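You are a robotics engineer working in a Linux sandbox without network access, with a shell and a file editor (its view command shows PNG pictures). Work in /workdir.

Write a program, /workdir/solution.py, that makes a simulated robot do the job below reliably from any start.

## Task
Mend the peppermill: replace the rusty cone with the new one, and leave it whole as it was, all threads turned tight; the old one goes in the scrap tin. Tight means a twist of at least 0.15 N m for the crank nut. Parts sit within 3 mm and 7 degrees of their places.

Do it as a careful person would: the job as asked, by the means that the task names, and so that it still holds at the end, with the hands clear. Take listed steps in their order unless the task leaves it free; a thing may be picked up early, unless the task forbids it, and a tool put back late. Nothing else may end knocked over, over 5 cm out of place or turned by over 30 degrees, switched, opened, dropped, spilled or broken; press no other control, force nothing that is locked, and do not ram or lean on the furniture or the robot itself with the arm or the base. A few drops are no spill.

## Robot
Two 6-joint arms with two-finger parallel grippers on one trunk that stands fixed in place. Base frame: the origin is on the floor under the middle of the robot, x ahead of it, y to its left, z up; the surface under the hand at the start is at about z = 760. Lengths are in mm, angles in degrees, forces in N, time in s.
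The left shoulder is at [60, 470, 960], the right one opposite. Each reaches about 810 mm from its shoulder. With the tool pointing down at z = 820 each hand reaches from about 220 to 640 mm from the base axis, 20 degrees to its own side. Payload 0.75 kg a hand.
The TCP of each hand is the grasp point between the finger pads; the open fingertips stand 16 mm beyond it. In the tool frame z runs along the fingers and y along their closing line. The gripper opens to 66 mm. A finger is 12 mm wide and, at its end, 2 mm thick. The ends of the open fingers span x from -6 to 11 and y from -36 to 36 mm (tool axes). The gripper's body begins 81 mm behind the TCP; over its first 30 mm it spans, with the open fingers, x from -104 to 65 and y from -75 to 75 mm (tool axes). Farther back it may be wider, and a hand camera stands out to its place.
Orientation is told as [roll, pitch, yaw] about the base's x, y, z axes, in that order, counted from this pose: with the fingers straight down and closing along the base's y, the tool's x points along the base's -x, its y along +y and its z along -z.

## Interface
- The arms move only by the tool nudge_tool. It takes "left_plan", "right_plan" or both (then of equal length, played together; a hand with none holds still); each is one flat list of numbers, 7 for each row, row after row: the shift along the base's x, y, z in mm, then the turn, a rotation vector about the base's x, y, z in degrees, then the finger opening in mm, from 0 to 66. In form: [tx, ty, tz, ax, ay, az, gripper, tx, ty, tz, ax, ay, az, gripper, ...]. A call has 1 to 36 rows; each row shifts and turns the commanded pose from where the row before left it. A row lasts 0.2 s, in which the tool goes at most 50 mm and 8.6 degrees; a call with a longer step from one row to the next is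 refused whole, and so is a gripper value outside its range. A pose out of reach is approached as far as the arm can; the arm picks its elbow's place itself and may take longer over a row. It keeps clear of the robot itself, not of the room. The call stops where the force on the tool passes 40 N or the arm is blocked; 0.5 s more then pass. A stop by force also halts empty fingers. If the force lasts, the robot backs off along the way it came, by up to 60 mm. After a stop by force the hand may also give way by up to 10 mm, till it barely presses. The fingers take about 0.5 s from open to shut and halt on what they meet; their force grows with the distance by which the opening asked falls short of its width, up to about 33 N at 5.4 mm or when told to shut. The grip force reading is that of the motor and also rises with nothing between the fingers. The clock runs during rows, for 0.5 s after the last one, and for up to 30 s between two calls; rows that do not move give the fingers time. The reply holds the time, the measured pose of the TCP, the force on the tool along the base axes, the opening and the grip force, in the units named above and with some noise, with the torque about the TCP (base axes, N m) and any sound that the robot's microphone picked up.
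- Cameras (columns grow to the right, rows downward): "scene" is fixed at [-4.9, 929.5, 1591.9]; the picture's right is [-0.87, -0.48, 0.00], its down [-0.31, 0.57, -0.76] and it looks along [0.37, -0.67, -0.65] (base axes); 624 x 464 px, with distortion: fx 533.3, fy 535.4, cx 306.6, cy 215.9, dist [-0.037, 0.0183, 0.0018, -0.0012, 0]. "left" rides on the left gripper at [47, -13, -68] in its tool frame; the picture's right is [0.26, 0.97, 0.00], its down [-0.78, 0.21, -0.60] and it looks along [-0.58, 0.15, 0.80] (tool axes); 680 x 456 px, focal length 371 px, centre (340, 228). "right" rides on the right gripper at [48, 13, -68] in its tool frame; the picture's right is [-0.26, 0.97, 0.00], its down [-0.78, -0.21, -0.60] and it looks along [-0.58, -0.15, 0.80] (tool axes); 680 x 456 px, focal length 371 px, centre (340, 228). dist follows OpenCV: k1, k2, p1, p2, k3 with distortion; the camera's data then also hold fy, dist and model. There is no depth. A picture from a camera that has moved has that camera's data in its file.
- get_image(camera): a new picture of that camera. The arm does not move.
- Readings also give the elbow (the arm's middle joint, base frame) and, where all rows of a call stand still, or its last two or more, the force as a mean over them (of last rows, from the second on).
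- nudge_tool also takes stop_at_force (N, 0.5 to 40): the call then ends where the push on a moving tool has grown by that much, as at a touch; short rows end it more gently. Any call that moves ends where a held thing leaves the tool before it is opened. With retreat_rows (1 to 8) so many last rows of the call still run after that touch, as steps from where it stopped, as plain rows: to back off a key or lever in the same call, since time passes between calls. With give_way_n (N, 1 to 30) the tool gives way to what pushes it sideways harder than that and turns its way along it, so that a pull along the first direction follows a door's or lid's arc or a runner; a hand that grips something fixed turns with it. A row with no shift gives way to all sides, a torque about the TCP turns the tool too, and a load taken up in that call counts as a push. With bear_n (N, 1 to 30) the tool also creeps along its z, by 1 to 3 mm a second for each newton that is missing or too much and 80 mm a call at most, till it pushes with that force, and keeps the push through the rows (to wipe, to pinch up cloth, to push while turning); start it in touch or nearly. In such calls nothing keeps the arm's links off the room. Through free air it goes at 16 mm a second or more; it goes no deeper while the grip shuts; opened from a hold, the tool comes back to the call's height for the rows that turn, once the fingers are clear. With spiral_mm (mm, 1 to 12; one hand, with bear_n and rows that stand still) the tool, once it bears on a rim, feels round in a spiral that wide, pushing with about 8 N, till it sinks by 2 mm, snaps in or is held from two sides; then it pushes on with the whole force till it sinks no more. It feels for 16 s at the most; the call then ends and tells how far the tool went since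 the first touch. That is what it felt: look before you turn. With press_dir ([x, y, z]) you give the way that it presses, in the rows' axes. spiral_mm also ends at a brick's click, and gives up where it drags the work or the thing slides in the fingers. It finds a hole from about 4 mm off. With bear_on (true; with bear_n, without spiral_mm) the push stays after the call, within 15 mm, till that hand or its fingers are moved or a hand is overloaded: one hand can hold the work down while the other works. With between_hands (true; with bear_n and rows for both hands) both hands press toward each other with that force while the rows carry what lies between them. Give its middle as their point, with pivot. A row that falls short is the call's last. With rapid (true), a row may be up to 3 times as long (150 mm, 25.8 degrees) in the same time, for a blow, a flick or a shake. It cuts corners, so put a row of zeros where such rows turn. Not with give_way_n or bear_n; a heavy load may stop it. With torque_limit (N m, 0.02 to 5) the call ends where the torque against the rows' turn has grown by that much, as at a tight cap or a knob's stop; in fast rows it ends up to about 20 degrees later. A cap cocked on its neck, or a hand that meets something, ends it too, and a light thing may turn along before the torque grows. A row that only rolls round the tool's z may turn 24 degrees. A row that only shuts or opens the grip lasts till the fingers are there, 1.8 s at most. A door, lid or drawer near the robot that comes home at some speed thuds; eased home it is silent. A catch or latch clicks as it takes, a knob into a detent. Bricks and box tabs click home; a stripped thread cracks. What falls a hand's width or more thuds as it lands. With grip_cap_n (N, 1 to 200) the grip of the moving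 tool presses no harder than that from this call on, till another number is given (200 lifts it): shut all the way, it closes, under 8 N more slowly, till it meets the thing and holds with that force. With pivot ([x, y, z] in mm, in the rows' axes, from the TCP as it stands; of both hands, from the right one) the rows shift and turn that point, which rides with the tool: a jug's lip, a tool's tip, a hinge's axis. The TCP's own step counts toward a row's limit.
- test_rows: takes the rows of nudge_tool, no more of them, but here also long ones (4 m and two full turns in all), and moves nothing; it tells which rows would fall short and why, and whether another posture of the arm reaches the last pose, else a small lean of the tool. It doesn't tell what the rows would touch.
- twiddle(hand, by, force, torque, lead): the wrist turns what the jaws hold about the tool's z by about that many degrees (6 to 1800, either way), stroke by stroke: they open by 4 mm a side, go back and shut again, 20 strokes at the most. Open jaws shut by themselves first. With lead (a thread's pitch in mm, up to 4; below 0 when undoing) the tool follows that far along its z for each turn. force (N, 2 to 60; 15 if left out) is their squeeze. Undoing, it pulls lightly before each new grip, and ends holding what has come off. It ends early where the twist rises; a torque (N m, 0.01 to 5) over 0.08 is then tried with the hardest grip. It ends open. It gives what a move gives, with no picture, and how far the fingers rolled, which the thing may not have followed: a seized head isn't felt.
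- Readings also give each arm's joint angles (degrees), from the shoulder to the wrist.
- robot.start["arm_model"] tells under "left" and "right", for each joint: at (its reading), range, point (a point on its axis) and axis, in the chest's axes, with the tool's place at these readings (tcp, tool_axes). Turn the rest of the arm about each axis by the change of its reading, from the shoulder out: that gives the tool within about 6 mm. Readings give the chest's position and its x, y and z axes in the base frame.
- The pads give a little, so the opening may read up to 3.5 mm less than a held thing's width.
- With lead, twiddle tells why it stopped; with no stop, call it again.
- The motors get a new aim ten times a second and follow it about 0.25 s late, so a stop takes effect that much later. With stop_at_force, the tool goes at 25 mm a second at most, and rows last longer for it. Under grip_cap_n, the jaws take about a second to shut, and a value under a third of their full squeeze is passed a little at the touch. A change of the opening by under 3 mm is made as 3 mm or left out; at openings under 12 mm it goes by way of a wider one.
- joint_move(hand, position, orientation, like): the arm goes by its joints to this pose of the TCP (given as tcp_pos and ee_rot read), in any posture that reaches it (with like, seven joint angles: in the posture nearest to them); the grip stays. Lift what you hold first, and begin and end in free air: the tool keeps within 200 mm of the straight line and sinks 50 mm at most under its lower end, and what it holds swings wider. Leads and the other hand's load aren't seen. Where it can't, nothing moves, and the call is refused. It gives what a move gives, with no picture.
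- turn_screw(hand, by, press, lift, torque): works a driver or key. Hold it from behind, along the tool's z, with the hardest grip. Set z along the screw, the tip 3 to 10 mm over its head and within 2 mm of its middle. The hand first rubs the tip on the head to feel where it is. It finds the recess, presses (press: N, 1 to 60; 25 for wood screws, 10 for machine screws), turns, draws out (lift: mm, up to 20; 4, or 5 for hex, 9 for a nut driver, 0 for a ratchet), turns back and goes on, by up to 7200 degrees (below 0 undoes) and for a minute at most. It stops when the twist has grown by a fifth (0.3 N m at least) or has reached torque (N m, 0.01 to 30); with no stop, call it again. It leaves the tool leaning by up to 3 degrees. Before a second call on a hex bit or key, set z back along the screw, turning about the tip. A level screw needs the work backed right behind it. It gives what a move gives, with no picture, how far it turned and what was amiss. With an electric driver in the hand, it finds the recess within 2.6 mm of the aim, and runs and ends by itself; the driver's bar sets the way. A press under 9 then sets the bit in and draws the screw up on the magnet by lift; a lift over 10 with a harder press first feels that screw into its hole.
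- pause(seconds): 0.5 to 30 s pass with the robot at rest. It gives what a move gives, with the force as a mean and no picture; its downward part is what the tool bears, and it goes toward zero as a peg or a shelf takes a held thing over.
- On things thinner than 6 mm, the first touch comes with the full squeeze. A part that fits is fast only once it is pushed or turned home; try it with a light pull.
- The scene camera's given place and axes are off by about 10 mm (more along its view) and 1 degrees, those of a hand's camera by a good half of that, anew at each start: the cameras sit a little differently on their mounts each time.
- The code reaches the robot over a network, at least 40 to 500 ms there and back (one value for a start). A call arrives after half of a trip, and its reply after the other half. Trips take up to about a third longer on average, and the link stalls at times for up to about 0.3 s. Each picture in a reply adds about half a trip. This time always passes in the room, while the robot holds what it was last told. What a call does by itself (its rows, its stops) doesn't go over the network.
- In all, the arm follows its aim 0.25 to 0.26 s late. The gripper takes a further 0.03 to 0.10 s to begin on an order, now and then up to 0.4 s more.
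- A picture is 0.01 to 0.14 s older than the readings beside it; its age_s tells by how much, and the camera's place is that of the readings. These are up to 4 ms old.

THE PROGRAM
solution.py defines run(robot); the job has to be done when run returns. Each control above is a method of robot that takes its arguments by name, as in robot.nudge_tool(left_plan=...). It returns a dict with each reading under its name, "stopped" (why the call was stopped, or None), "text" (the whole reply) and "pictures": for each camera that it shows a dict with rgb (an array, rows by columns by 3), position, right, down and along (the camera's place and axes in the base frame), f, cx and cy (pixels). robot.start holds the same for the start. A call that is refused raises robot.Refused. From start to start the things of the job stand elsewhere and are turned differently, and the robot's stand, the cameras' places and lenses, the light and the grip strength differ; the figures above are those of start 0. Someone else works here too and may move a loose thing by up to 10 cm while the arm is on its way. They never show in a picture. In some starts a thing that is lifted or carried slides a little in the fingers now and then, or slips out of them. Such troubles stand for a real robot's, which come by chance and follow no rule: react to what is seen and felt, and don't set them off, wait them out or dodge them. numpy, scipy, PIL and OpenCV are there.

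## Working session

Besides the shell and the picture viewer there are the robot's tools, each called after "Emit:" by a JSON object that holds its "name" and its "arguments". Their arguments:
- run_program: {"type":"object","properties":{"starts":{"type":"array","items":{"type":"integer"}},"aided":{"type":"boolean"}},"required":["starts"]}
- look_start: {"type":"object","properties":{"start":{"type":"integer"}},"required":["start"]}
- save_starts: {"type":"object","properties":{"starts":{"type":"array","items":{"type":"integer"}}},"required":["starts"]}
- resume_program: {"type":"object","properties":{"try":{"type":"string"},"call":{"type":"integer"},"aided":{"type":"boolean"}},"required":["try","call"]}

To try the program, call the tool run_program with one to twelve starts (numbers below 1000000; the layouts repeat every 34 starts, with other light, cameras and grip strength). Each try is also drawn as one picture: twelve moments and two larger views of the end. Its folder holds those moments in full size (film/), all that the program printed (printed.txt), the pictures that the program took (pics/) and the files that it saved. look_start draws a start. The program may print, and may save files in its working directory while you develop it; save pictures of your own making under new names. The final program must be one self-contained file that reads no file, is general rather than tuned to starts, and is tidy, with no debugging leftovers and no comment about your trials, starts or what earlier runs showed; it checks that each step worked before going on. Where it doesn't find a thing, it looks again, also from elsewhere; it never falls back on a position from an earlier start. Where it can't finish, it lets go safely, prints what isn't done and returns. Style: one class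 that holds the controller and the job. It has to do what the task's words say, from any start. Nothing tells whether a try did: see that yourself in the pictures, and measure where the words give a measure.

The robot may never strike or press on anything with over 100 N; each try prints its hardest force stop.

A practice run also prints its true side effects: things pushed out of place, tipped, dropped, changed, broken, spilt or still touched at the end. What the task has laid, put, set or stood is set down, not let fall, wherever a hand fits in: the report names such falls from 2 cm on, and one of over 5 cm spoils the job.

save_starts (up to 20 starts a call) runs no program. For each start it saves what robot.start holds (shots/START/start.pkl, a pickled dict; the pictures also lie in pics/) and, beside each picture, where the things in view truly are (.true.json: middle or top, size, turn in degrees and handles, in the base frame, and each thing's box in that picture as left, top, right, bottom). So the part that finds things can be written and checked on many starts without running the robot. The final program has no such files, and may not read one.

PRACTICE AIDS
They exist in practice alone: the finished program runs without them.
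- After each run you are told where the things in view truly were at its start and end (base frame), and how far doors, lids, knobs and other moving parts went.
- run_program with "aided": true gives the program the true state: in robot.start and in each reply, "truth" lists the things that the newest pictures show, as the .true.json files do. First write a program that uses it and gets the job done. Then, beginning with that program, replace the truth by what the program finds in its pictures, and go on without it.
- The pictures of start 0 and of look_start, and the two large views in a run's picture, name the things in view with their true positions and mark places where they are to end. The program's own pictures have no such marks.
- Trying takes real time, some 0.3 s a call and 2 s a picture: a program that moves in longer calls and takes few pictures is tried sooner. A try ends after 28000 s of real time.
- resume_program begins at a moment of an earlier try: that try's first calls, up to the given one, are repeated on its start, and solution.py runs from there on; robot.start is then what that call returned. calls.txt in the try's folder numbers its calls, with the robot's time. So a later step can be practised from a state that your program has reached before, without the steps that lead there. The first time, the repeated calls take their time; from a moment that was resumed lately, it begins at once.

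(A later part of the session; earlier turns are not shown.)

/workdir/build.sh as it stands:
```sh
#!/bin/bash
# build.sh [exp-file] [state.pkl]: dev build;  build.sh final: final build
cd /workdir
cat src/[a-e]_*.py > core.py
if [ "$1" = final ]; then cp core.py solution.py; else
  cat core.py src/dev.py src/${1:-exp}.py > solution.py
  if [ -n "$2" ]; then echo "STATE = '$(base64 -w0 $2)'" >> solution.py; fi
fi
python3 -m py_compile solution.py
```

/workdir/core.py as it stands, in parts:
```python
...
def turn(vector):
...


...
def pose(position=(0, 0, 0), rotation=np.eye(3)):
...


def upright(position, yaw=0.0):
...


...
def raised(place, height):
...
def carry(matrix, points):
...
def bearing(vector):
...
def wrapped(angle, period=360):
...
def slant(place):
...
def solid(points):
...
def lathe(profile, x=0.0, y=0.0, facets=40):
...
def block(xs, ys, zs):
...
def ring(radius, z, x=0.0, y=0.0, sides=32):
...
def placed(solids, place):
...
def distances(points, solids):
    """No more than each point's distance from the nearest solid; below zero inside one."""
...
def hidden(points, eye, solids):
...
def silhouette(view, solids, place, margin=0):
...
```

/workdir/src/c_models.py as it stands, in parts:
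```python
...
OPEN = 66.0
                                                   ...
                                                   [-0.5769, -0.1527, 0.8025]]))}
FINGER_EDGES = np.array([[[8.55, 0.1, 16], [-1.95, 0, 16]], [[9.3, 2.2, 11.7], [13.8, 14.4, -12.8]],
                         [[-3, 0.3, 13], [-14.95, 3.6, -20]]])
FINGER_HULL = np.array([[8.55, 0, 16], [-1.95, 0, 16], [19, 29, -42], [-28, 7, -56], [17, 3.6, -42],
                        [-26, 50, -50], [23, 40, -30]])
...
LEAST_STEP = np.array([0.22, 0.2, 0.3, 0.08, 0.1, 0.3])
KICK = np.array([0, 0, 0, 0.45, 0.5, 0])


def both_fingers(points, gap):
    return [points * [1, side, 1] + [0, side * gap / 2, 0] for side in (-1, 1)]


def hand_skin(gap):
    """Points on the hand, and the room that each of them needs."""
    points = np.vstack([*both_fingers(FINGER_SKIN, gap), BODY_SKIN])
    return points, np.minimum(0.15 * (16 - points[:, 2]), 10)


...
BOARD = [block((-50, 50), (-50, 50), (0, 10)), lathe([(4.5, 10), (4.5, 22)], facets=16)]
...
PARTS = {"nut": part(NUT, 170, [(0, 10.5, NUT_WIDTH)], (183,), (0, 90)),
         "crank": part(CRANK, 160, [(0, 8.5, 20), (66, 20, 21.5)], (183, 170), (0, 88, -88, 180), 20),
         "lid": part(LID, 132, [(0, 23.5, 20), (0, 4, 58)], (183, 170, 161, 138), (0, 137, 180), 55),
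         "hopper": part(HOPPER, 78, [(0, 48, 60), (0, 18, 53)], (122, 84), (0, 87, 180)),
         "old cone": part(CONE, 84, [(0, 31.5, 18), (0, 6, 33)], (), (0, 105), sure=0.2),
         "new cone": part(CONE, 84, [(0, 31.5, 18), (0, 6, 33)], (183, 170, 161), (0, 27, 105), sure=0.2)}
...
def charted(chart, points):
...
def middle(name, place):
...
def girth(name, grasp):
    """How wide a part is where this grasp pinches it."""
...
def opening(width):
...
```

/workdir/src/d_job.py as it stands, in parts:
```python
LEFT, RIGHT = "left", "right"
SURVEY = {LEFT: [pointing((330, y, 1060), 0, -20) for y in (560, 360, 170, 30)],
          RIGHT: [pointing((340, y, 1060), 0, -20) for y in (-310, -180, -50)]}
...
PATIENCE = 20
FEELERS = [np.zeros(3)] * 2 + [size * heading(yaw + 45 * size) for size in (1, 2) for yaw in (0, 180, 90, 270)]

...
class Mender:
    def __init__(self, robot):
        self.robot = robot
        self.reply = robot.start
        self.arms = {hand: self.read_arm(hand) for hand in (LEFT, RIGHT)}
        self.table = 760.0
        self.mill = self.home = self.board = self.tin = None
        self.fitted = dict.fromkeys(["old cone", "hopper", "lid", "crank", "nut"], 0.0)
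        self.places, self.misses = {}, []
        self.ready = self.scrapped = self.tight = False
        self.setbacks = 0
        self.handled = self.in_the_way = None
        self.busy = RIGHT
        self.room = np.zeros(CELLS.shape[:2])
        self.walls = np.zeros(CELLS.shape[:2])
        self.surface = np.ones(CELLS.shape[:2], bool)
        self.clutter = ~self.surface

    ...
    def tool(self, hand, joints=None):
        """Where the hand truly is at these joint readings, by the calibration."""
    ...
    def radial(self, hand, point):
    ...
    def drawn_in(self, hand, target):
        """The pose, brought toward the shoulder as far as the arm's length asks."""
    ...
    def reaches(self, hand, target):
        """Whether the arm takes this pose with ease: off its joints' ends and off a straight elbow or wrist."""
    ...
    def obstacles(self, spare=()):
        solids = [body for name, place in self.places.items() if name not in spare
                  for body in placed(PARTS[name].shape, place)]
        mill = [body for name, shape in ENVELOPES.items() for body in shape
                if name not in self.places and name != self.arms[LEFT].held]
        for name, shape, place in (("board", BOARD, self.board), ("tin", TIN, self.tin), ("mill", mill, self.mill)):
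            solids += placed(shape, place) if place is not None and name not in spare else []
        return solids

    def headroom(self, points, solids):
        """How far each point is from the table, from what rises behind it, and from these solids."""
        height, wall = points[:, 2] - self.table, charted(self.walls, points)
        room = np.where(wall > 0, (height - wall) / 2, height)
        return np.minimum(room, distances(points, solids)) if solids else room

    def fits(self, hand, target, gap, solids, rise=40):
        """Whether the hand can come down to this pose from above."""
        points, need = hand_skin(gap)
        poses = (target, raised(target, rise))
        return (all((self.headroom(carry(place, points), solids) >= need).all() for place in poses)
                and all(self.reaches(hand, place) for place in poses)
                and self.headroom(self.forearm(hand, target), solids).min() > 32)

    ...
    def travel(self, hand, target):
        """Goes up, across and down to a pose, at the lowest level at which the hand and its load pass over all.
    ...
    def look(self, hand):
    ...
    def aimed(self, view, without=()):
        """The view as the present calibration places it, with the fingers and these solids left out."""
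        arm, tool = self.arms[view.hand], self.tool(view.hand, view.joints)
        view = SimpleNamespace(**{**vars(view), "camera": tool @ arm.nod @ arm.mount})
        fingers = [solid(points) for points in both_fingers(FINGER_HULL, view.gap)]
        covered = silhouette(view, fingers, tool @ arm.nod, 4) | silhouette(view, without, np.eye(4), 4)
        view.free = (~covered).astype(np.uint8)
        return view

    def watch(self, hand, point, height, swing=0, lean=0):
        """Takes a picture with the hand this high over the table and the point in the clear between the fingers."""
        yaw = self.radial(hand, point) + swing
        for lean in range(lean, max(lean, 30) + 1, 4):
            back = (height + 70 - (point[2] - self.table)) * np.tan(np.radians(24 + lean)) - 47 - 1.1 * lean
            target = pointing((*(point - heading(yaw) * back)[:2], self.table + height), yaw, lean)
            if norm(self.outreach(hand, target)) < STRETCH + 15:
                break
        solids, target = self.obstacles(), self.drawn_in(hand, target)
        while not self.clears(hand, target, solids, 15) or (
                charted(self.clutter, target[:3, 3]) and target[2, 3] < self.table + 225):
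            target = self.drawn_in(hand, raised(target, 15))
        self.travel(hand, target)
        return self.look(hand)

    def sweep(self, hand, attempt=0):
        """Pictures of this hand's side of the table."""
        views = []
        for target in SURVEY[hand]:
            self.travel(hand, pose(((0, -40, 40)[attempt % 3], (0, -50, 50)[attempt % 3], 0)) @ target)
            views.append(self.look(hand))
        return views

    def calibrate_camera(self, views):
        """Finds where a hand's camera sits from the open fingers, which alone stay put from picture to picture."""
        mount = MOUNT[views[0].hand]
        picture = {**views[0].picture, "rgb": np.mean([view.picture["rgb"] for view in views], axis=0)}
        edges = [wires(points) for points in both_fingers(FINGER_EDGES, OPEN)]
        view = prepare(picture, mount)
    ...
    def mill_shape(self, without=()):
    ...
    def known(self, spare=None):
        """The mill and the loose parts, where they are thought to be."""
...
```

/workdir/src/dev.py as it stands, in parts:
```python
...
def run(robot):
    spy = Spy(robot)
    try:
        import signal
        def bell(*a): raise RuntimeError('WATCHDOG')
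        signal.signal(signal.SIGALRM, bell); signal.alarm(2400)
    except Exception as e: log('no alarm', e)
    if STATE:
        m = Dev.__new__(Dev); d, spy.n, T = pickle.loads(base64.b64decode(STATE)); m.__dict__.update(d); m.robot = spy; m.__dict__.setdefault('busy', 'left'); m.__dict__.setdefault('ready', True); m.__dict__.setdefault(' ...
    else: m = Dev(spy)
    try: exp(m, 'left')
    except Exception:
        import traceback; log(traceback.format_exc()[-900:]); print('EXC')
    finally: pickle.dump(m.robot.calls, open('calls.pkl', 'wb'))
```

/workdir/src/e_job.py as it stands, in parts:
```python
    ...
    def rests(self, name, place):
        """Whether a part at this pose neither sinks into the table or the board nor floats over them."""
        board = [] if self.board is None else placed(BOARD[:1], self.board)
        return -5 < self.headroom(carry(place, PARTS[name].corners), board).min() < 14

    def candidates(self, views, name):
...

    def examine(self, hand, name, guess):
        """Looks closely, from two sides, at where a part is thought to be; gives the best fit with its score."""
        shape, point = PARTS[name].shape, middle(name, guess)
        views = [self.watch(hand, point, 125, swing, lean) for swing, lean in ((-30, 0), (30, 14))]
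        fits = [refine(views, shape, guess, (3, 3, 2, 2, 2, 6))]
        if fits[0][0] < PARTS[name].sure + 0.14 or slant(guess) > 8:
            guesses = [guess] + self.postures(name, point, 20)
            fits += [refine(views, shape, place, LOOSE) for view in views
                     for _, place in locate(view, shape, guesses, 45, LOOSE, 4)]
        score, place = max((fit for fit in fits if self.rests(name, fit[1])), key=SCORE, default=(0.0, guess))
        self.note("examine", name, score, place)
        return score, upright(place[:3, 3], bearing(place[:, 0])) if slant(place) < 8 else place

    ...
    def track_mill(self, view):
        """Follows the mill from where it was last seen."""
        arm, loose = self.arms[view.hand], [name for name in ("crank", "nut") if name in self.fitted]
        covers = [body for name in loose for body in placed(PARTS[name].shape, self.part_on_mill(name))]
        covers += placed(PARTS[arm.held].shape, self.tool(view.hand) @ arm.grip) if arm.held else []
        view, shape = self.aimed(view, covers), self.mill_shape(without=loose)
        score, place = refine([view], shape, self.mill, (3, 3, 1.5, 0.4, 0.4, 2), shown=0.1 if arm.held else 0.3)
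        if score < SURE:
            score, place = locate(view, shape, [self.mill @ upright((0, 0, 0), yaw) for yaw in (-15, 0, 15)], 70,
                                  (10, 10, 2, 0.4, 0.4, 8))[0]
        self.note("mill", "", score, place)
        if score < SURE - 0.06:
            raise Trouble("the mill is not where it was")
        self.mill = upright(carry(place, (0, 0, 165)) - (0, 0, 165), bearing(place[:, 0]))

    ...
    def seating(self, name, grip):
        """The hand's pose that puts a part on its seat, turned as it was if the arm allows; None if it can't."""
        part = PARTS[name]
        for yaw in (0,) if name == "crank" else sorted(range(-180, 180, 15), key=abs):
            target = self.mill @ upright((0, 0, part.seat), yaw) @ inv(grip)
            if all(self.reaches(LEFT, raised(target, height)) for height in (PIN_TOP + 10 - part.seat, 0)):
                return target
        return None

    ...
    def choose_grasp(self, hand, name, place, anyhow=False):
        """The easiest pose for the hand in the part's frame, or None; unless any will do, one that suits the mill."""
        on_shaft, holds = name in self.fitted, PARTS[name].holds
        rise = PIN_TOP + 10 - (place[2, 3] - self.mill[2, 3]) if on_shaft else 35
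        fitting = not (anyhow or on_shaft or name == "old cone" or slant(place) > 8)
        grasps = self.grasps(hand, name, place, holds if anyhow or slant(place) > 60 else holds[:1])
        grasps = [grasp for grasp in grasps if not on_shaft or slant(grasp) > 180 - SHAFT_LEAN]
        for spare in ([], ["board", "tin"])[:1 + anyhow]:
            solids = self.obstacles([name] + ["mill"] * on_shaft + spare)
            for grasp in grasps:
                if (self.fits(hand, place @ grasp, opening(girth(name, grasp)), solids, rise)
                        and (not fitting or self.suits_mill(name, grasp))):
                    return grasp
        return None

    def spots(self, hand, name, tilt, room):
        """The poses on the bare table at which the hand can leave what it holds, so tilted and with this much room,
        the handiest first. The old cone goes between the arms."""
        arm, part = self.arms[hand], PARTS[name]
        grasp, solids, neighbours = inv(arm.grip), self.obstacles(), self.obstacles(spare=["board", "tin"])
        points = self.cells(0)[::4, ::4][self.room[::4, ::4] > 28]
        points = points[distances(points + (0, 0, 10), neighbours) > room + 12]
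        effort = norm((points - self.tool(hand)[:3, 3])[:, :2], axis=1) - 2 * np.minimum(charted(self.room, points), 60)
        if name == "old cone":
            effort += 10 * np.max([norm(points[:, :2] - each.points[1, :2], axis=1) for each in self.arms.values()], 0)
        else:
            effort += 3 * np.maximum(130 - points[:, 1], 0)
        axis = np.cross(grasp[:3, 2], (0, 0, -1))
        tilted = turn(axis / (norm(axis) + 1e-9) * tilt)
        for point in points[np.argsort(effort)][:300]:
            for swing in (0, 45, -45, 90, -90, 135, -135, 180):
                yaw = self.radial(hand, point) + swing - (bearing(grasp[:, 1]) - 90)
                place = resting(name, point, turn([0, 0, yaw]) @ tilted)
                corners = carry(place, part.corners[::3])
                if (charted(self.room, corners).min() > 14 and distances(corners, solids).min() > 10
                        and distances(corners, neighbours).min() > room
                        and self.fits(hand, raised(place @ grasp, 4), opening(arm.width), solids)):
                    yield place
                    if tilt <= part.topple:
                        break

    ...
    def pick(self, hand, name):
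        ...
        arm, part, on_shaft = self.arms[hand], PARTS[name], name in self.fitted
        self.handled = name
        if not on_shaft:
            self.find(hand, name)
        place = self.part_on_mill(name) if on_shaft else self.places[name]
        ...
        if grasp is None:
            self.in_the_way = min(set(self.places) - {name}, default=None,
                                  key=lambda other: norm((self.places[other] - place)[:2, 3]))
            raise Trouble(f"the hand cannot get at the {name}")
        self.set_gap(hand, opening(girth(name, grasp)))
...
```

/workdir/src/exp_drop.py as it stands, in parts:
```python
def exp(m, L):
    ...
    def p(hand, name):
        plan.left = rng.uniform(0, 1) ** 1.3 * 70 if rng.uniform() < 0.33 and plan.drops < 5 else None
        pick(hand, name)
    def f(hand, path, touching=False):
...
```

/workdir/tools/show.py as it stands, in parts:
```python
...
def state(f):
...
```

View /workdir/v/a.png

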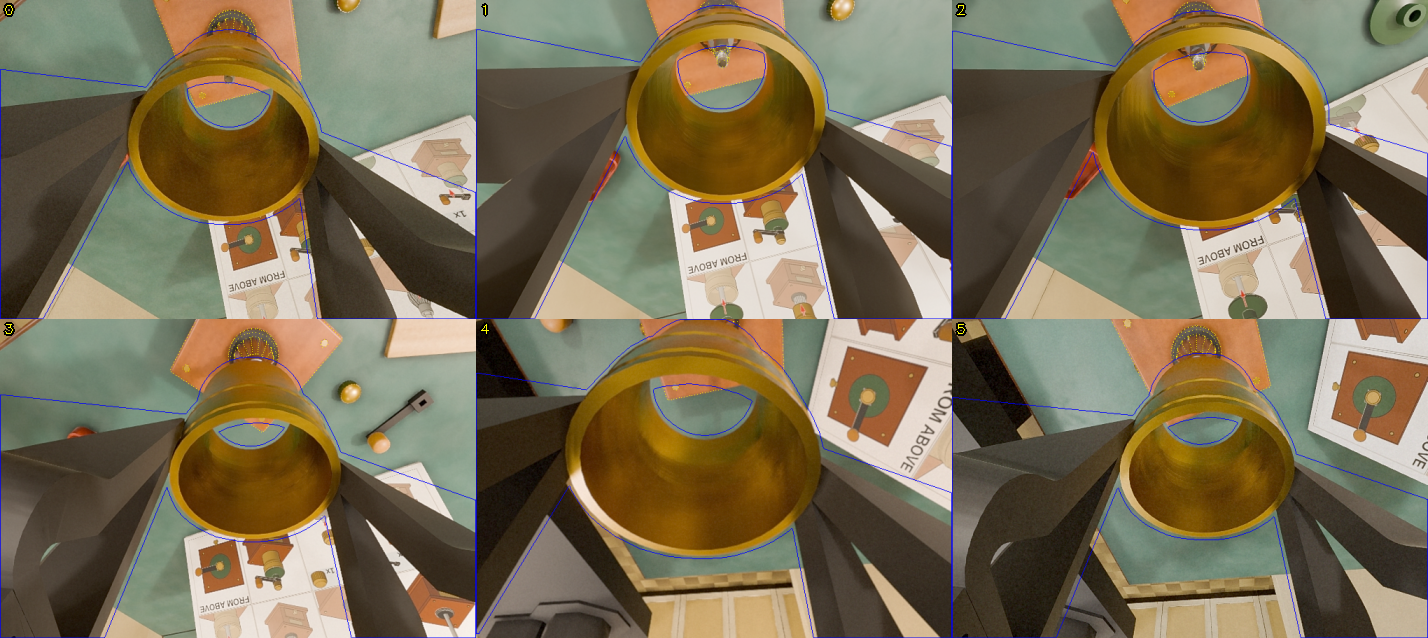

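```bash
cd /workdir; python3 - <<'E'
import re
def sub(f,a,b,n=1):
    s=open(f).read(); assert s.count(a)==n,(f,a,s.count(a)); open(f,'w').write(s.replace(a,b))
c,d,e='src/c_models.py','src/d_job.py','src/e_job.py'
sub(c,'''def hand_skin(gap):''','''def finger_hulls(gap):
    return [solid(points) for points in both_fingers(FINGER_HULL, gap)]


def hand_skin(gap):''')
sub(c,'''FINGER_EDGES =''','''FIELD = np.array([0.86, 0.56])
FINGER_EDGES =''')
sub(c,'''KICK = np.array([0, 0, 0, 0.45, 0.5, 0])
''','''KICK = np.array([0, 0, 0, 0.45, 0.5, 0])

# The trunk, from the chest: a deck that carries the two arms' feet.

TRUNK = [block((-150, 178), (-620, 620), (-172, -122)), *(lathe([(95, -122), (75, 30)], 60, y, 12) for y in (-470, 470))]
''')
sub(c,'''LID = [''','''BORE = [ring(21, 0), ring(25, 60)]
LID = [''')
sub(d,'''        self.table = 760.0
''','''        self.trunk = placed(TRUNK, pose(self.reply["chest position"]))
        self.table = 760.0
''')
sub(d,'''        solids = [body for name, place in self.places.items() if name not in spare
                  for body in placed(PARTS[name].shape, place)]
''','''        solids = self.trunk + [body for name, place in self.places.items() if name not in spare
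                               for body in placed(PARTS[name].shape, place)]
''')
sub(d,'''        return np.minimum(room, distances(points, solids)) if solids else room
''','''        return np.minimum(room, distances(points, solids))
''')
sub(d,'''    def fits(self, hand, target, gap, solids, rise=40):
        """Whether the hand can come down to this pose from above."""
        points, need = hand_skin(gap)
        poses = (target, raised(target, rise))
        return (all((self.headroom(carry(place, points), solids) >= need).all() for place in poses)''','''    def fits(self, hand, target, gap, solids, rise=40, care=1.0):
        """Whether the hand can come down to this pose from above, with that share of the usual room."""
        points, need = hand_skin(gap)
        poses = (target, raised(target, rise))
        return (all((self.headroom(carry(place, points), solids) >= care * need).all() for place in poses)''')
sub(d,'''        fingers = [solid(points) for points in both_fingers(FINGER_HULL, view.gap)]
        covered = silhouette(view, fingers, tool @ arm.nod, 4) | silhouette(view, without, np.eye(4), 4)
''','''        covered = silhouette(view, placed(finger_hulls(view.gap), tool @ arm.nod) + [*without], np.eye(4), 4)
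''')
sub(d,'''    def watch(self, hand, point, height, swing=0, lean=0):
        """Takes a picture with the hand this high over the table and the point in the clear between the fingers."""
''','''    def vantage(self, hand, point, height, swing, lean):
        """A pose this high over the table, or higher where need be, that shows the point between the fingers."""
''')
sub(d,'''            target = self.drawn_in(hand, raised(target, 15))
        self.travel(hand, target)
        return self.look(hand)
''','''            target = self.drawn_in(hand, raised(target, 15))
        return target

    def look_from(self, hand, target):
        self.travel(hand, target)
        return self.look(hand)

    def watch(self, hand, point, height, swing=0, lean=0):
        return self.look_from(hand, self.vantage(hand, point, height, swing, lean))

    def in_sight(self, hand, target, points, solids):
        """The share of the points that the hand's camera would see from this pose, among these solids."""
        camera = target @ self.arms[hand].mount
        local = carry(inv(camera), points)
        framed = (np.abs(local[:, :2]) < FIELD * local[:, 2:]).all(1)
        return np.mean(framed & ~hidden(points, camera[:3, 3], solids + placed(finger_hulls(OPEN), target)))
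''')
sub(d,'''        views = []
        for target in SURVEY[hand]:
            self.travel(hand, pose(((0, -40, 40)[attempt % 3], (0, -50, 50)[attempt % 3], 0)) @ target)
            views.append(self.look(hand))
        return views
''','''        shift = pose(np.array([40, 50, 0]) * (0, -1, 1)[attempt % 3])
        return [self.look_from(hand, shift @ target) for target in SURVEY[hand]]
''')
sub(d,'''FEELERS =''','''SIDES = [(-30, 0), (30, 14), *product((0, -60, 60, -90, 90, -125, 125), (0, -18, 14))]
FEELERS =''')
sub(e,'''        board = [] if self.board is None else placed(BOARD[:1], self.board)
        return -5 < self.headroom(carry(place, PARTS[name].corners), board).min() < 14
''','''        board = [] if self.board is None else placed(BOARD[:1], self.board)
        return -5 < self.headroom(carry(place, PARTS[name].corners), self.trunk + board).min() < 14
''')
sub(e,'''    def examine(self, hand, name, guess):
        """Looks closely, from two sides, at where a part is thought to be; gives the best fit with its score."""
        shape, point = PARTS[name].shape, middle(name, guess)
        views = [self.watch(hand, point, 125, swing, lean) for swing, lean in ((-30, 0), (30, 14))]
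''','''    def close_views(self, hand, name, guess):
        """Two close pictures of a part, from the sides where the least of it is hidden; what hides it is left out."""
        point, points = middle(name, guess), carry(guess, PARTS[name].corners[::3])
        others, views = self.known(spare=name) + self.trunk, []
        targets = [self.vantage(hand, point, 125, swing, lean) for swing, lean in SIDES]
        targets = [target for target in targets if self.reaches(hand, target)] or targets[:2]
        merits = np.array([min(self.in_sight(hand, target, points, others), 0.9) - 0.005 * rank
                           - norm(target[:3, 3] - point) / 1000 for rank, target in enumerate(targets)])
        eyes = np.array([carry(target, self.arms[hand].mount[:3, 3]) for target in targets])
        for _ in range(2):
            best = merits.argmax()
            views.append(self.aimed(self.look_from(hand, targets[best]),
                                    [body for body in others if hidden(points, eyes[best], [body]).any()]))
            merits -= np.maximum(1 - norm(eyes - eyes[best], axis=1) / 70, 0)
        return views

    def examine(self, hand, name, guess):
        """Looks closely at where a part is thought to be; gives the best fit with its score."""
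        shape, point, views = PARTS[name].shape, middle(name, guess), self.close_views(hand, name, guess)
''')
sub(e,'''        view, shape = self.aimed(view, covers), self.mill_shape(without=loose)
''','''        view, shape = self.aimed(view, covers), self.mill_shape(without=loose)
        if arm.held == "hopper":
            view.free |= np.all([silhouette(view, [rim], self.tool(view.hand) @ arm.grip) for rim in BORE], axis=0)
''')
sub(e,'''        """The hand's pose that puts a part on its seat, turned as it was if the arm allows; None if it can't."""
        part = PARTS[name]
        for yaw in (0,) if name == "crank" else sorted(range(-180, 180, 15), key=abs):
            target = self.mill @ upright((0, 0, part.seat), yaw) @ inv(grip)
''','''        """The hand's pose that puts a part on its seat, facing outward if the part is round; None if there is none."""
        part = PARTS[name]
        outward = self.radial(LEFT, self.mill[:3, 3]) + 90 - bearing((self.mill @ inv(grip))[:, 1])
        for yaw in (0,) if name == "crank" else outward + np.array(sorted(range(-180, 180, 15), key=abs)):
            target = self.mill @ upright((0, 0, part.seat), yaw) @ inv(grip)
''')
sub(e,'''        for spare in ([], ["board", "tin"])[:1 + anyhow]:
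''','''        for spare, care in [([], 1)] + [(["board", "tin"], 1), (["board", "tin"], 0.15)] * anyhow:
''')
sub(e,"opening(girth(name, grasp)), solids, rise)","opening(girth(name, grasp)), solids, rise, care)")
sub(e,'''        effort = norm((points - self.tool(hand)[:3, 3])[:, :2], axis=1) - 2 * np.minimum(charted(self.room, points), 60)
        if name == "old cone":
            effort += 10 * np.max([norm(points[:, :2] - each.points[1, :2], axis=1) for each in self.arms.values()], 0)
        else:
            effort += 3 * np.maximum(130 - points[:, 1], 0)
''','''        left, right = (norm(points[:, :2] - each.points[1, :2], axis=1) for each in self.arms.values())
        effort = norm((points - self.tool(hand)[:3, 3])[:, :2], axis=1) - 2 * np.minimum(charted(self.room, points), 70)
        effort += 10 * np.maximum(left, right) if name == "old cone" else 0.6 * left + 3 * np.maximum(130 - points[:, 1], 0)
''')
sub(e,'''            self.in_the_way = min(set(self.places) - {name}, default=None,
                                  key=lambda other: norm((self.places[other] - place)[:2, 3]))
''','''            gaps = {other: norm((at - place)[:2, 3]) for other, at in self.places.items() if other != name}
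            self.in_the_way = min((other for other in gaps if gaps[other] < 140), key=gaps.get, default=None)
''')
E
sed -i "s/m.__dict__.setdefault('busy', 'left');/m.__dict__.setdefault('trunk', placed(TRUNK, pose((0, 0, 960))));/" src/dev.py; ./build.sh exp_drop; cat > /tmp/x.py <<'E'
import sys,time; sys.path.insert(0,'/workdir/tools')
from show import *
def plan(m,name,guess,hand='left'):
    m.look_from=lambda h,t:(print('   target',t[:3,3],'swing %.0f lean %.0f'%(wrapped(bearing(t[:,1])-90-m.radial(h,guess[:3,3])),180-slant(t)),'seen %.2f'%m.in_sight(h,t,carry(guess,PARTS[name].corners[::3]),m.known(name)+m.trunk)))
    m.aimed=lambda v,w:print('     covers',len(w))
    t=time.time();m.close_views(hand,name,guess);print(name,guess[:3,3],'%.1fs'%(time.time()-t))
    for any_ in (False,True):
        t=time.time();g=m.choose_grasp(hand,name,guess,any_);print('   grasp',None if g is None else (round(180-slant(g)),round(180-slant(guess@g))),'%.1fs'%(time.time()-t))
m=state('runs/037_start27/state_591.pkl');plan(m,'nut',m.places['nut'])
m=state('runs/037_start27/state_523.pkl');plan(m,'nut',m.places['nut'])
m=state('runs/037_start29/state_760.pkl');plan(m,'hopper',m.places['hopper']);plan(m,'lid',m.places['lid']);plan(m,'crank',m.places['crank'])
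m=state('runs/037_start28/state_764.pkl');plan(m,'new cone',pose((333.8,389.4,777.1),turn([0,0,-171])@turn([101,0,0])));plan(m,'hopper',m.places['hopper'])
E
python3 /tmp/x.py
```

```text
   target [516.15 193.46 885.15] swing -59 lean 14 seen 1.00
     covers 0
   target [525.63 139.87 900.15] swing -89 lean 0 seen 1.00
     covers 0
nut [499.04 106.27 770.62] 0.3s
   grasp None 0.2s
   grasp None 0.3s
   target [514.42 226.64 885.15] swing -30 lean 0 seen 1.00
     covers 0
   target [534.27 201.87 885.15] swing 60 lean 18 seen 1.00
     covers 0
nut [532.   196.   760.15] 0.3s
   grasp (0, 0) 0.1s
   grasp (0, 0) 0.0s
   target [217.28 179.51 882.44] swing -29 lean 0 seen 1.00
     covers 0
   target [225.54 153.   882.44] swing 61 lean 18 seen 1.00
     covers 0
hopper [220.78 123.71 784.24] 0.2s
   grasp (70, 40) 0.2s
   grasp (70, 40) 0.2s
   target [485.09 289.13 882.44] swing 0 lean 0 seen 1.00
     covers 0
   target [437.57 266.4  882.44] swing 30 lean 14 seen 1.00
     covers 0
lid [516.   276.   757.44] 0.3s
   grasp (0, 0) 0.0s
   grasp (0, 0) 0.1s
   target [289.49 163.97 882.44] swing -33 lean 0 seen 1.00
     covers 0
   target [223.09 164.88 882.44] swing 27 lean 14 seen 1.00
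     covers 0
crank [297.6  164.02 757.44] 0.2s
   grasp (0, 0) 0.0s
   grasp (0, 0) 0.0s
   target [338.82 413.08 884.83] swing 63 lean 18 seen 0.95
     covers 2
   target [340.41 438.64 884.83] swing -87 lean 0 seen 0.92
     covers 2
new cone [333.8 389.4 777.1] 0.2s
   grasp None 0.3s
   grasp None 0.8s
   target [273.59 423.   884.83] swing -30 lean 0 seen 1.00
     covers 0
   target [301.48 401.3  884.83] swing 0 lean 18 seen 1.00
     covers 0
hopper [292.   404.   759.83] 0.2s
   grasp (0, 0) 0.0s
   grasp (0, 0) 0.1s
```

```bash
cd /workdir; python3 - <<'E'
def sub(f,a,b,n=1):
    s=open(f).read(); assert s.count(a)==n,(f,a,s.count(a)); open(f,'w').write(s.replace(a,b))
sub('src/e_job.py','''                           - norm(target[:3, 3] - point) / 1000 for rank, target in enumerate(targets)])''','''                           - target[2, 3] / 700 for rank, target in enumerate(targets)])''')
sub('src/exp_drop.py','''        plan.left = rng.uniform(0, 1) ** 1.3 * 70 if rng.uniform() < 0.33 and plan.drops < 5 else None
''','''        shaft = name in m.fitted
        plan.left = (rng.uniform(8, 40) if shaft else rng.uniform(5, 20)) if rng.uniform() < (0.12 if shaft else 0.4) and plan.drops < 4 else None
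''')
E
./build.sh exp_drop; python3 /tmp/x.py | head -14
```

```text
   target [516.15 193.46 885.15] swing -59 lean 14 seen 1.00
     covers 0
   target [525.63 139.87 900.15] swing -89 lean 0 seen 1.00
     covers 0
nut [499.04 106.27 770.62] 0.2s
   grasp None 0.1s
   grasp None 0.2s
   target [514.42 226.64 885.15] swing -30 lean 0 seen 1.00
     covers 0
   target [532.22 278.06 885.15] swing -60 lean 14 seen 1.00
     covers 0
nut [532.   196.   760.15] 0.2s
   grasp (0, 0) 0.0s
   grasp (0, 0) 0.0s
```

Emit:
{"name": "run_program", "arguments": {"starts": [31,32,33,4,10,22], "aided": true}}

```text
start 31: the program ran to its end; ended at 1273 s after 737 calls; force stops 0; side effects: none; picture: runs/038_start31/film.png
truly, at the start (base frame, mm): peppermill middle [396.0, 112.0, 851.0], turned -98.0 degrees; new cone middle [448.0, 359.0, 789.0], turned 14.0 degrees; brass hopper middle [402.0, 112.0, 868.0], turned -98.0 degrees; hopper lid middle [402.0, 112.0, 906.0], turned -98.0 degrees; mill crank middle [397.0, 78.0, 938.0], turned -98.0 degrees; crank nut middle [402.0, 112.0, 940.0], turned -98.0 degrees; scrap top [422.0, -185.0, 764.0], turned -85.0 degrees; spares board middle [451.0, 308.0, 771.0], turned -121.0 degrees; scrap tin middle [422.0, -185.0, 772.0], turned -85.0 degrees; peppermill leaflet middle [713.0, 96.0, 893.0], turned -89.0 degrees
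truly, at the end (base frame, mm): peppermill middle [397.0, 113.0, 851.0], turned -102.0 degrees; brass hopper middle [403.0, 111.0, 868.0], turned 161.0 degrees; hopper lid middle [403.0, 112.0, 906.0], turned -97.0 degrees; mill crank middle [395.0, 80.0, 938.0], turned -106.0 degrees; crank nut middle [403.0, 112.0, 940.0], turned -4.0 degrees; rusty cone middle [427.0, -182.0, 783.0], turned -137.0 degrees; scrap top [422.0, -185.0, 764.0], turned -85.0 degrees; spares board middle [451.0, 308.0, 771.0], turned -121.0 degrees; scrap tin middle [422.0, -185.0, 772.0], turned -85.0 degrees
truly, parts that move: coffee mill crank turns from 0 (shut) to 360 (open) degrees: 0 at the start, 0 to 0 on the way, 0 at the end
Setback: the mill is not where it was.
Setback: stopped in row 5 (left hand): the held thing left the tool; the commanded pose is now the measured one.
Setback: the mill is not where it was.
The peppermill is mended.

start 32: the program ran to its end; ended at 2483 s after 1065 calls; force stops 0; side effects: none; picture: runs/038_start32/film.png
truly, at the start (base frame, mm): peppermill middle [437.0, 92.0, 851.0], turned -85.0 degrees; new cone middle [489.0, 405.0, 789.0], turned 10.0 degrees; brass hopper middle [443.0, 93.0, 868.0], turned -85.0 degrees; hopper lid middle [443.0, 93.0, 906.0], turned -85.0 degrees; mill crank middle [446.0, 59.0, 938.0], turned -85.0 degrees; crank nut middle [443.0, 93.0, 940.0], turned -85.0 degrees; scrap top [496.0, -163.0, 764.0], turned -97.0 degrees; scrap tin middle [496.0, -163.0, 772.0], turned -97.0 degrees; spares board middle [462.0, 420.0, 771.0], turned -104.0 degrees
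truly, at the end (base frame, mm): peppermill middle [435.0, 94.0, 851.0], turned -83.0 degrees; brass hopper middle [441.0, 95.0, 868.0], turned -81.0 degrees; hopper lid middle [441.0, 95.0, 906.0], turned -88.0 degrees; mill crank middle [607.0, 29.0, 770.0], turned 102.0 degrees; crank nut middle [382.0, 220.0, 770.0], turned 162.0 degrees; rusty cone middle [505.0, -157.0, 783.0], turned -63.0 degrees; scrap top [496.0, -163.0, 764.0], turned -97.0 degrees; spares board middle [462.0, 420.0, 771.0], turned -104.0 degrees; peppermill leaflet middle [755.0, 238.0, 893.0], turned -96.0 degrees; scrap tin middle [496.0, -163.0, 772.0], turned -97.0 degrees
truly, parts that move: coffee mill crank turns from 0 (shut) to 360 (open) degrees: 0 at the start, 0 to 0 on the way, 0 at the end; nutcracker lever turns from 0 (shut) to 100 (open) degrees: 100 at the start, 100 to 100 on the way, 100 at the end
Setback: injected drop.
Setback: the mill is not where it was.
Setback: injected drop.
Setback: the crank was not found.
Setback: the crank was not found.
Setback: the hand cannot get at the crank.
Setback: the crank was not found.
Setback: the crank was not found.
Setback: the hand cannot get at the crank.
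Setback: the crank was not found.
Setback: the crank was not found.
Setback: the hand cannot get at the crank.
Setback: the crank was not found.
Setback: the crank was not found.
Setback: the hand cannot get at the crank.
Setback: the crank was not found.
Setback: the crank was not found.
Setback: the hand cannot get at the crank.
Setback: the crank was not found.
Setback: the crank was not found.
EXC

start 33: the program ran to its end; ended at 1403 s after 806 calls; force stops 0; side effects: none; picture: runs/038_start33/film.png
truly, at the start (base frame, mm): peppermill middle [431.0, 163.0, 851.0], turned -102.0 degrees; new cone middle [352.0, 401.0, 789.0], turned -108.0 degrees; brass hopper middle [436.0, 161.0, 868.0], turned -102.0 degrees; hopper lid middle [436.0, 161.0, 906.0], turned -102.0 degrees; mill crank middle [429.0, 129.0, 938.0], turned -102.0 degrees; crank nut middle [436.0, 161.0, 940.0], turned -102.0 degrees; scrap top [378.0, -157.0, 764.0], turned -94.0 degrees; spares board middle [395.0, 357.0, 771.0], turned -96.0 degrees; scrap tin middle [378.0, -157.0, 772.0], turned -94.0 degrees; peppermill leaflet middle [660.0, 139.0, 893.0], turned -88.0 degrees
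truly, at the end (base frame, mm): peppermill middle [432.0, 166.0, 851.0], turned -104.0 degrees; brass hopper middle [438.0, 164.0, 868.0], turned -104.0 degrees; hopper lid middle [438.0, 165.0, 906.0], turned 31.0 degrees; mill crank middle [427.0, 133.0, 938.0], turned -109.0 degrees; crank nut middle [438.0, 164.0, 940.0], turned 138.0 degrees; rusty cone middle [383.0, -153.0, 783.0], turned -157.0 degrees; scrap top [378.0, -157.0, 764.0], turned -94.0 degrees; spares board middle [395.0, 357.0, 771.0], turned -96.0 degrees; scrap tin middle [378.0, -157.0, 772.0], turned -94.0 degrees
truly, parts that move: nutcracker lever turns from 0 (shut) to 100 (open) degrees: 100 at the start, 100 to 100 on the way, 100 at the end
Setback: stopped in row 17 (left hand): the held thing left the tool; the commanded pose is now the measured one.
Setback: injected drop.
Setback: injected drop.
Setback: injected drop.
Setback: injected drop.
The peppermill is mended.

start 4: the program ran to its end; ended at 1504 s after 878 calls; force stops 0; side effects: none; picture: runs/038_start4/film.png
truly, at the start (base frame, mm): peppermill middle [454.0, 97.0, 851.0], turned -77.0 degrees; new cone middle [419.0, 223.0, 774.0], turned 125.0 degrees; brass hopper middle [460.0, 98.0, 868.0], turned -77.0 degrees; hopper lid middle [460.0, 98.0, 906.0], turned -77.0 degrees; mill crank middle [467.0, 66.0, 938.0], turned -77.0 degrees; crank nut middle [460.0, 98.0, 940.0], turned -77.0 degrees; scrap top [533.0, -218.0, 764.0], turned -87.0 degrees; spares board middle [501.0, 281.0, 771.0], turned -76.0 degrees; scrap tin middle [533.0, -218.0, 772.0], turned -87.0 degrees
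truly, at the end (base frame, mm): peppermill middle [455.0, 99.0, 851.0], turned -76.0 degrees; brass hopper middle [461.0, 101.0, 868.0], turned -78.0 degrees; hopper lid middle [461.0, 101.0, 906.0], turned -122.0 degrees; mill crank middle [466.0, 68.0, 938.0], turned -81.0 degrees; crank nut middle [460.0, 101.0, 940.0], turned 20.0 degrees; rusty cone middle [538.0, -213.0, 783.0], turned -67.0 degrees; scrap top [533.0, -218.0, 764.0], turned -87.0 degrees; spares board middle [501.0, 281.0, 771.0], turned -76.0 degrees; scrap tin middle [533.0, -218.0, 772.0], turned -87.0 degrees
truly, parts that move: nutcracker lever turns from 0 (shut) to 100 (open) degrees: 100 at the start, 100 to 100 on the way, 100 at the end
Setback: injected drop.
The peppermill is mended.

start 10: the program ran to its end; ended at 2073 s after 985 calls; force stops 0; side effects: none; picture: runs/038_start10/film.png
truly, at the start (base frame, mm): peppermill middle [430.0, 145.0, 851.0], turned -100.0 degrees; new cone middle [395.0, 318.0, 789.0], turned -71.0 degrees; brass hopper middle [436.0, 144.0, 868.0], turned -100.0 degrees; hopper lid middle [436.0, 144.0, 906.0], turned -100.0 degrees; mill crank middle [430.0, 111.0, 938.0], turned -100.0 degrees; crank nut middle [436.0, 144.0, 940.0], turned -100.0 degrees; scrap top [419.0, -100.0, 764.0], turned -114.0 degrees; spares board middle [373.0, 363.0, 771.0], turned -84.0 degrees; scrap tin middle [419.0, -100.0, 772.0], turned -114.0 degrees; peppermill leaflet middle [654.0, 110.0, 893.0], turned -94.0 degrees; nutcracker lever middle [792.0, 503.0, 960.0], turned to 100.0 degrees (shut 0.0, open 100.0)
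truly, at the end (base frame, mm): peppermill middle [429.0, 148.0, 851.0], turned -103.0 degrees; brass hopper middle [435.0, 146.0, 868.0], turned -139.0 degrees; hopper lid middle [434.0, 147.0, 906.0], turned -103.0 degrees; mill crank middle [424.0, 115.0, 938.0], turned -108.0 degrees; crank nut middle [435.0, 146.0, 940.0], turned 95.0 degrees; rusty cone middle [425.0, -98.0, 783.0], turned -157.0 degrees; scrap top [419.0, -100.0, 764.0], turned -114.0 degrees; spares board middle [373.0, 363.0, 771.0], turned -84.0 degrees; scrap tin middle [419.0, -100.0, 772.0], turned -114.0 degrees
truly, parts that move: nutcracker lever turns from 0 (shut) to 100 (open) degrees: 100 at the start, 100 to 100 on the way, 100 at the end
Setback: the mill is not where it was.
Setback: injected drop.
Setback: injected drop.
Setback: the crank was not found.
Setback: the crank was not found.
Setback: injected drop.
Setback: injected drop.
Setback: the crank was not found.
The peppermill is mended.

start 22: the program ran to its end; ended at 1981 s after 1044 calls; force stops 0; side effects: none; picture: runs/038_start22/film.png
truly, at the start (base frame, mm): peppermill middle [365.0, 98.0, 851.0], turned -110.0 degrees; new cone middle [356.0, 372.0, 784.0], turned -57.0 degrees; brass hopper middle [371.0, 96.0, 868.0], turned -110.0 degrees; hopper lid middle [371.0, 96.0, 906.0], turned -110.0 degrees; mill crank middle [359.0, 65.0, 938.0], turned -110.0 degrees; crank nut middle [371.0, 96.0, 940.0], turned -110.0 degrees; scrap top [430.0, -157.0, 764.0], turned -93.0 degrees; spares board middle [417.0, 353.0, 771.0], turned -98.0 degrees; scrap tin middle [430.0, -157.0, 772.0], turned -93.0 degrees; peppermill leaflet middle [665.0, 195.0, 893.0], turned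 -90.0 degrees
truly, at the end (base frame, mm): peppermill middle [365.0, 104.0, 851.0], turned -114.0 degrees; brass hopper middle [370.0, 102.0, 868.0], turned -159.0 degrees; hopper lid middle [370.0, 102.0, 906.0], turned -100.0 degrees; mill crank middle [354.0, 73.0, 938.0], turned -120.0 degrees; crank nut middle [370.0, 102.0, 940.0], turned 81.0 degrees; spares board middle [417.0, 353.0, 771.0], turned -98.0 degrees; scrap tin middle [430.0, -157.0, 772.0], turned -93.0 degrees; peppermill leaflet middle [665.0, 195.0, 893.0], turned -90.0 degrees
truly, parts that move: coffee mill crank turns from 0 (shut) to 360 (open) degrees: 0 at the start, 0 to 0 on the way, 0 at the end
Setback: stopped in row 22 (left hand): the held thing left the tool; the commanded pose is now the measured one.
Setback: injected drop.
Setback: injected drop.
Setback: injected drop.
Setback: stopped in row 7 (right hand): the held thing left the tool; the commanded pose is now the measured one.
Setback: injected drop.
The peppermill is mended.
```

```bash
cd /workdir; for s in 31 32 10; do echo "--- $s"; grep -B3 "TROUBLE the mill is not" runs/038_start$s/log.txt | cut -c1-140; done; echo; for s in 31 33 22; do grep -B3 "left the tool'" runs/038_start$s/log.txt | cut -c1-140; done; tail -2 runs/038_start22/log.txt | cut -c1-900
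```

```text
--- 31
#260 mill  0.68 [-0.1  0.3 -0.   0.1  0.1  0.1]
#267 closed hopper 0.00 err [-0.3  0.2 -0.1  0.4 -0.2 -0.2] F [2.8, -3.3, 0.2] gap 59.1
#269 mill  0.27 [-0.2  0.5 -0.1 -0.  -0.  -0.1]
#269 TROUBLE the mill is not where it was
--
#282 mill  0.66 [-0.6  0.6 -0.9  0.1  0.1  0.2]
#289 closed hopper 0.00 err [-0.4  0.1 -1.3 -0.   0.4  0.1] F [1.3, -0.9, 0.7] gap 58.5
#291 mill  0.29 [ 0.2 -0.  -0.  -0.2 -0.2 -0.2]
#291 TROUBLE the mill is not where it was
--- 32
#304 mill  0.54 [-0.2 -0.3 -0.7  0.   0.1  0.2]
#312 closed hopper 0.00 err [0.1 0.5 0.  0.  0.1 0.3] F [8.4, -8.4, 3.9] gap 58.7
#314 mill  0.27 [-0.4 -0.   0.6 -0.1  0.   0. ]
#314 TROUBLE the mill is not where it was
--- 10
#241 mill  0.70 [-1.   0.  -0.4 -0.   0.1  0. ]
#246 closed hopper 0.00 err [ 0.4  0.  -0.6 -0.1  0.1  0. ] F [-2.3, 1.0, 0.5] gap 58.5
#248 mill  0.25 [-0.4 -0.   0.  -0.  -0.1 -0.2]
#248 TROUBLE the mill is not where it was

     truth peppermill [365 104 851] y-114 t0; new cone [370 102 863] y-81 t0; brass hopper [370 102 868] y-159 t0; hopper lid [370 102 906] y-100 t0; mill crank [354  73 938] y-120 t0; crank nut [370 102 940] y81 t0; spares board [417 353 771] y-98 t0; scrap tin [ 430 -157  772] y-93 t0; peppermill leaflet [665 195 893] y-90 t0; nutcracker [704 523 789] y-91 t0; rusty cone [ 434 -156  783] y-164 t0;
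== saved 1044 end 18:07:30
```

```bash
cd /workdir; for s in 31 33 22; do echo "--- $s"; grep -B4 -A12 "TROUBLE stopped in row" runs/038_start$s/log.txt | grep -v "saved" | cut -c1-140; done; python3 tools/slips.py 2>&1 | tail -12
```

```text
--- 31
#269 mill  0.27 [-0.2  0.5 -0.1 -0.  -0.  -0.1]
#269 TROUBLE the mill is not where it was
  #270 nudge_tool ['stopped in row 5 (left hand): the held thing left the tool; the commanded pose is now the measured one']
#271 TROUBLE stopped in row 5 (left hand): the held thing left the tool; the commanded pose is now the measured one
#277 mill  0.33 [-0.4 -0.6  0.8 -0.  -0.   0.1]
#279 shaft hopper 0.64 [ 0.4  0.3 -0.4  0.   0.3  0.1]
#279 mill  0.60 [ 0.5 -0.4  0.1 -0.3  0.1 -0.3]
#279 shaft hopper 0.67 [-0.   0.2 -0.3  0.2 -0.   0. ]
#282 mill  0.66 [-0.6  0.6 -0.9  0.1  0.1  0.2]
#289 closed hopper 0.00 err [-0.4  0.1 -1.3 -0.   0.4  0.1] F [1.3, -0.9, 0.7] gap 58.5
#291 mill  0.29 [ 0.2 -0.  -0.  -0.2 -0.2 -0.2]
#291 TROUBLE the mill is not where it was
#293 grip hopper 0.63 [-0.1  0.6 -0.3  0.   0.   0.6]
--- 33
#199 closed nut 0.00 err [ 0.4 -0.3  1.2 -0.1 -0.1  0. ] F [-2.4, 2.2, 0.2] gap 21.4
#201 mill  0.70 [-0.4 -0.1 -0.  -0.   0.1 -0.1]
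#203 grip nut 0.58 [ 0.   0.2 -1.5  0.5  0.1 -0.1]
  #204 nudge_tool ['heard: thud', 'stopped in row 17 (left hand): the held thing left the tool; the commanded pose is now the measured one']
#205 TROUBLE stopped in row 17 (left hand): the held thing left the tool; the commanded pose is now the measured one
#211 mill  0.52 [-0.2 -0.2  0.1 -0.1 -0.   0.1]
#214 mill  0.70 [ 0.4  0.  -0.   0.  -0.  -0. ]
#220 closed crank 0.00 err [-0.5 -0.4 -0.7  0.1  0.  -0. ] F [-0.2, 0.7, 0.7] gap 19.2
#222 mill  0.61 [-0.5 -0.1 -0.1 -0.1 -0.   0.2]
#224 grip crank 0.50 [-0.4  0.3  0.9 10.3 -1.9 -0.2]
#226 grip crank 0.55 [-0.1 -0.2 -0.4 -0.4  0.3  0. ]
#229 down crank 0.00 err [-0.1 -0.2 -0.3 -0.1 -0.   0.1] F [1.2, 0.5, 8.3] gap 19.2
#235 mill  0.62 [ 0.1  0.1 -0.1 -0.1  0.1 -0.2]
#244 closed lid 0.00 err [-0.5  0.2 -0.1  0.1 -0.1  0. ] F [4.5, -4.1, 1.4] gap 18.9
--- 22
#230 closed crank 0.00 err [-0.2  1.2 -1.1  0.4  0.3  0.1] F [0.6, -1.1, -0.3] gap 19.3
#232 mill  0.62 [-0.6  0.5 -0.3 -0.1 -0.1  0.4]
#234 grip crank 0.54 [-0.8 -0.1  1.   9.8 -3.5  0.3]
  #235 nudge_tool ['stopped in row 22 (left hand): the held thing left the tool; the commanded pose is now the measured one']
#236 TROUBLE stopped in row 22 (left hand): the held thing left the tool; the commanded pose is now the measured one
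#242 mill  0.50 [-0.3  0.8  0.3  0.  -0.1  0.1]
#245 mill  0.63 [ 0.3 -0.5 -0.1  0.   0.  -0.1]
#252 closed lid 0.00 err [ 0.5 -0.7  0.  -0.1 -0.3  0.2] F [0.0, -1.8, 1.1] gap 19.0
#254 mill  0.69 [-0.3  0.5 -0.6  0.  -0.   0. ]
#256 grip lid 0.63 [ 0.  -0.2 -0.  -0.2 -0.2  0. ]
#258 grip lid 0.57 [ 0.1 -0.  -0.   0.  -0.2 -0.1]
#262 down lid 0.00 err [-1.3  0.1 -0.2  0.2  0.1  0.1] F [-3.7, 0.8, 4.8] gap 19.0
#268 mill  0.67 [ 0.   0.2 -0.   0.1  0.1  0.1]
#273 closed hopper 0.00 err [-0.4  0.5  0.6  0.2 -0.1 -0. ] F [1.2, -0.9, 0.4] gap 58.6
--
#436 hover old cone 0.29 [259.3 -11.6 762.5] yaw 34 tilt 0
#444 closed old cone 0.00 err [ 0.3  0.4 -0.9  0.1  0.2 -0. ] F [0.0, 2.4, 0.1] gap 17.0
#446 grip old cone 0.37 [-0.1  0.3 -0.4  0.2  0.2 -0.2]
  #447 nudge_tool ['stopped in row 7 (right hand): the held thing left the tool; the commanded pose is now the measured one']
#448 TROUBLE stopped in row 7 (right hand): the held thing left the tool; the commanded pose is now the measured one
#455 mill  0.50 [ 0.2  0.2 -0.2  0.1  0.  -0.1]
#461 tin  0.52 [ 439.2 -155.2  756.6] yaw 87 tilt 4
#466 examine old cone 0.15 [ 408.1 -134.8  794.4] yaw -178 tilt 124
#476 examine old cone 0.35 [340.  -88.2 760.3] yaw -4 tilt 1
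#479 hover old cone 0.30 [340.  -88.1 762. ] yaw -4 tilt 0
#486 closed old cone 0.00 err [-0.5 -0.2  0.3 -0.1  0.4  0. ] F [-0.9, -1.4, -0.2] gap 17.0
#488 grip old cone 0.40 [-0.4  0.4  0.5  0.2  0.2  0.1]
#490 grip old cone 0.35 [-0.   0.   0.4  0.1 -0.1 -0.3]
#491 INJECTED DROP old cone at [  64.3 -251.4   23.4]
#494 TROUBLE injected drop
030_start3 390 row 1 / 1 t since pinch 28.1 moved [-3.  4. -9.] speed [0.] gap 22.9
032_start10 890 row 6 / 35 t since pinch 5.0 moved [ -2.   3. 152.] speed [27. 27. 26.] gap 17.9
035_start18 367 row 4 / 18 t since pinch 4.5 moved [ -1.   0. 102.] speed [27. 27. 27.] gap 17.0
035_start18 460 row 5 / 5 t since pinch 2.5 moved [-0. -1. 16.] speed [6. 0. 0.] gap 18.6
037_start27 545 row 6 / 20 t since pinch 4.6 moved [ -9.   6. 170.] speed [27. 27. 27.] gap 21.4
037_start28 368 row 6 / 19 t since pinch 5.1 moved [ -3.   2. 155.] speed [27. 27. 26.] gap 17.0
037_start30 449 row 3 / 6 t since pinch 0.0 moved [0. 0. 0.] speed [12. 35. 35.] gap 0.0
038_start22 235 row 22 / 24 t since pinch 11.1 moved [ -29.  162. -128.] speed [20. 20. 20.] gap 19.3
038_start22 447 row 7 / 11 t since pinch 4.9 moved [ 150. -125.   42.] speed [33. 34. 33.] gap 17.0
038_start31 270 row 5 / 32 t since pinch 5.1 moved [ -1.   1. 112.] speed [27. 15. 27.] gap 59.1
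038_start33 204 row 17 / 20 t since pinch 7.9 moved [-128.   60. -112.] speed [19. 19. 19.] gap 21.4
```

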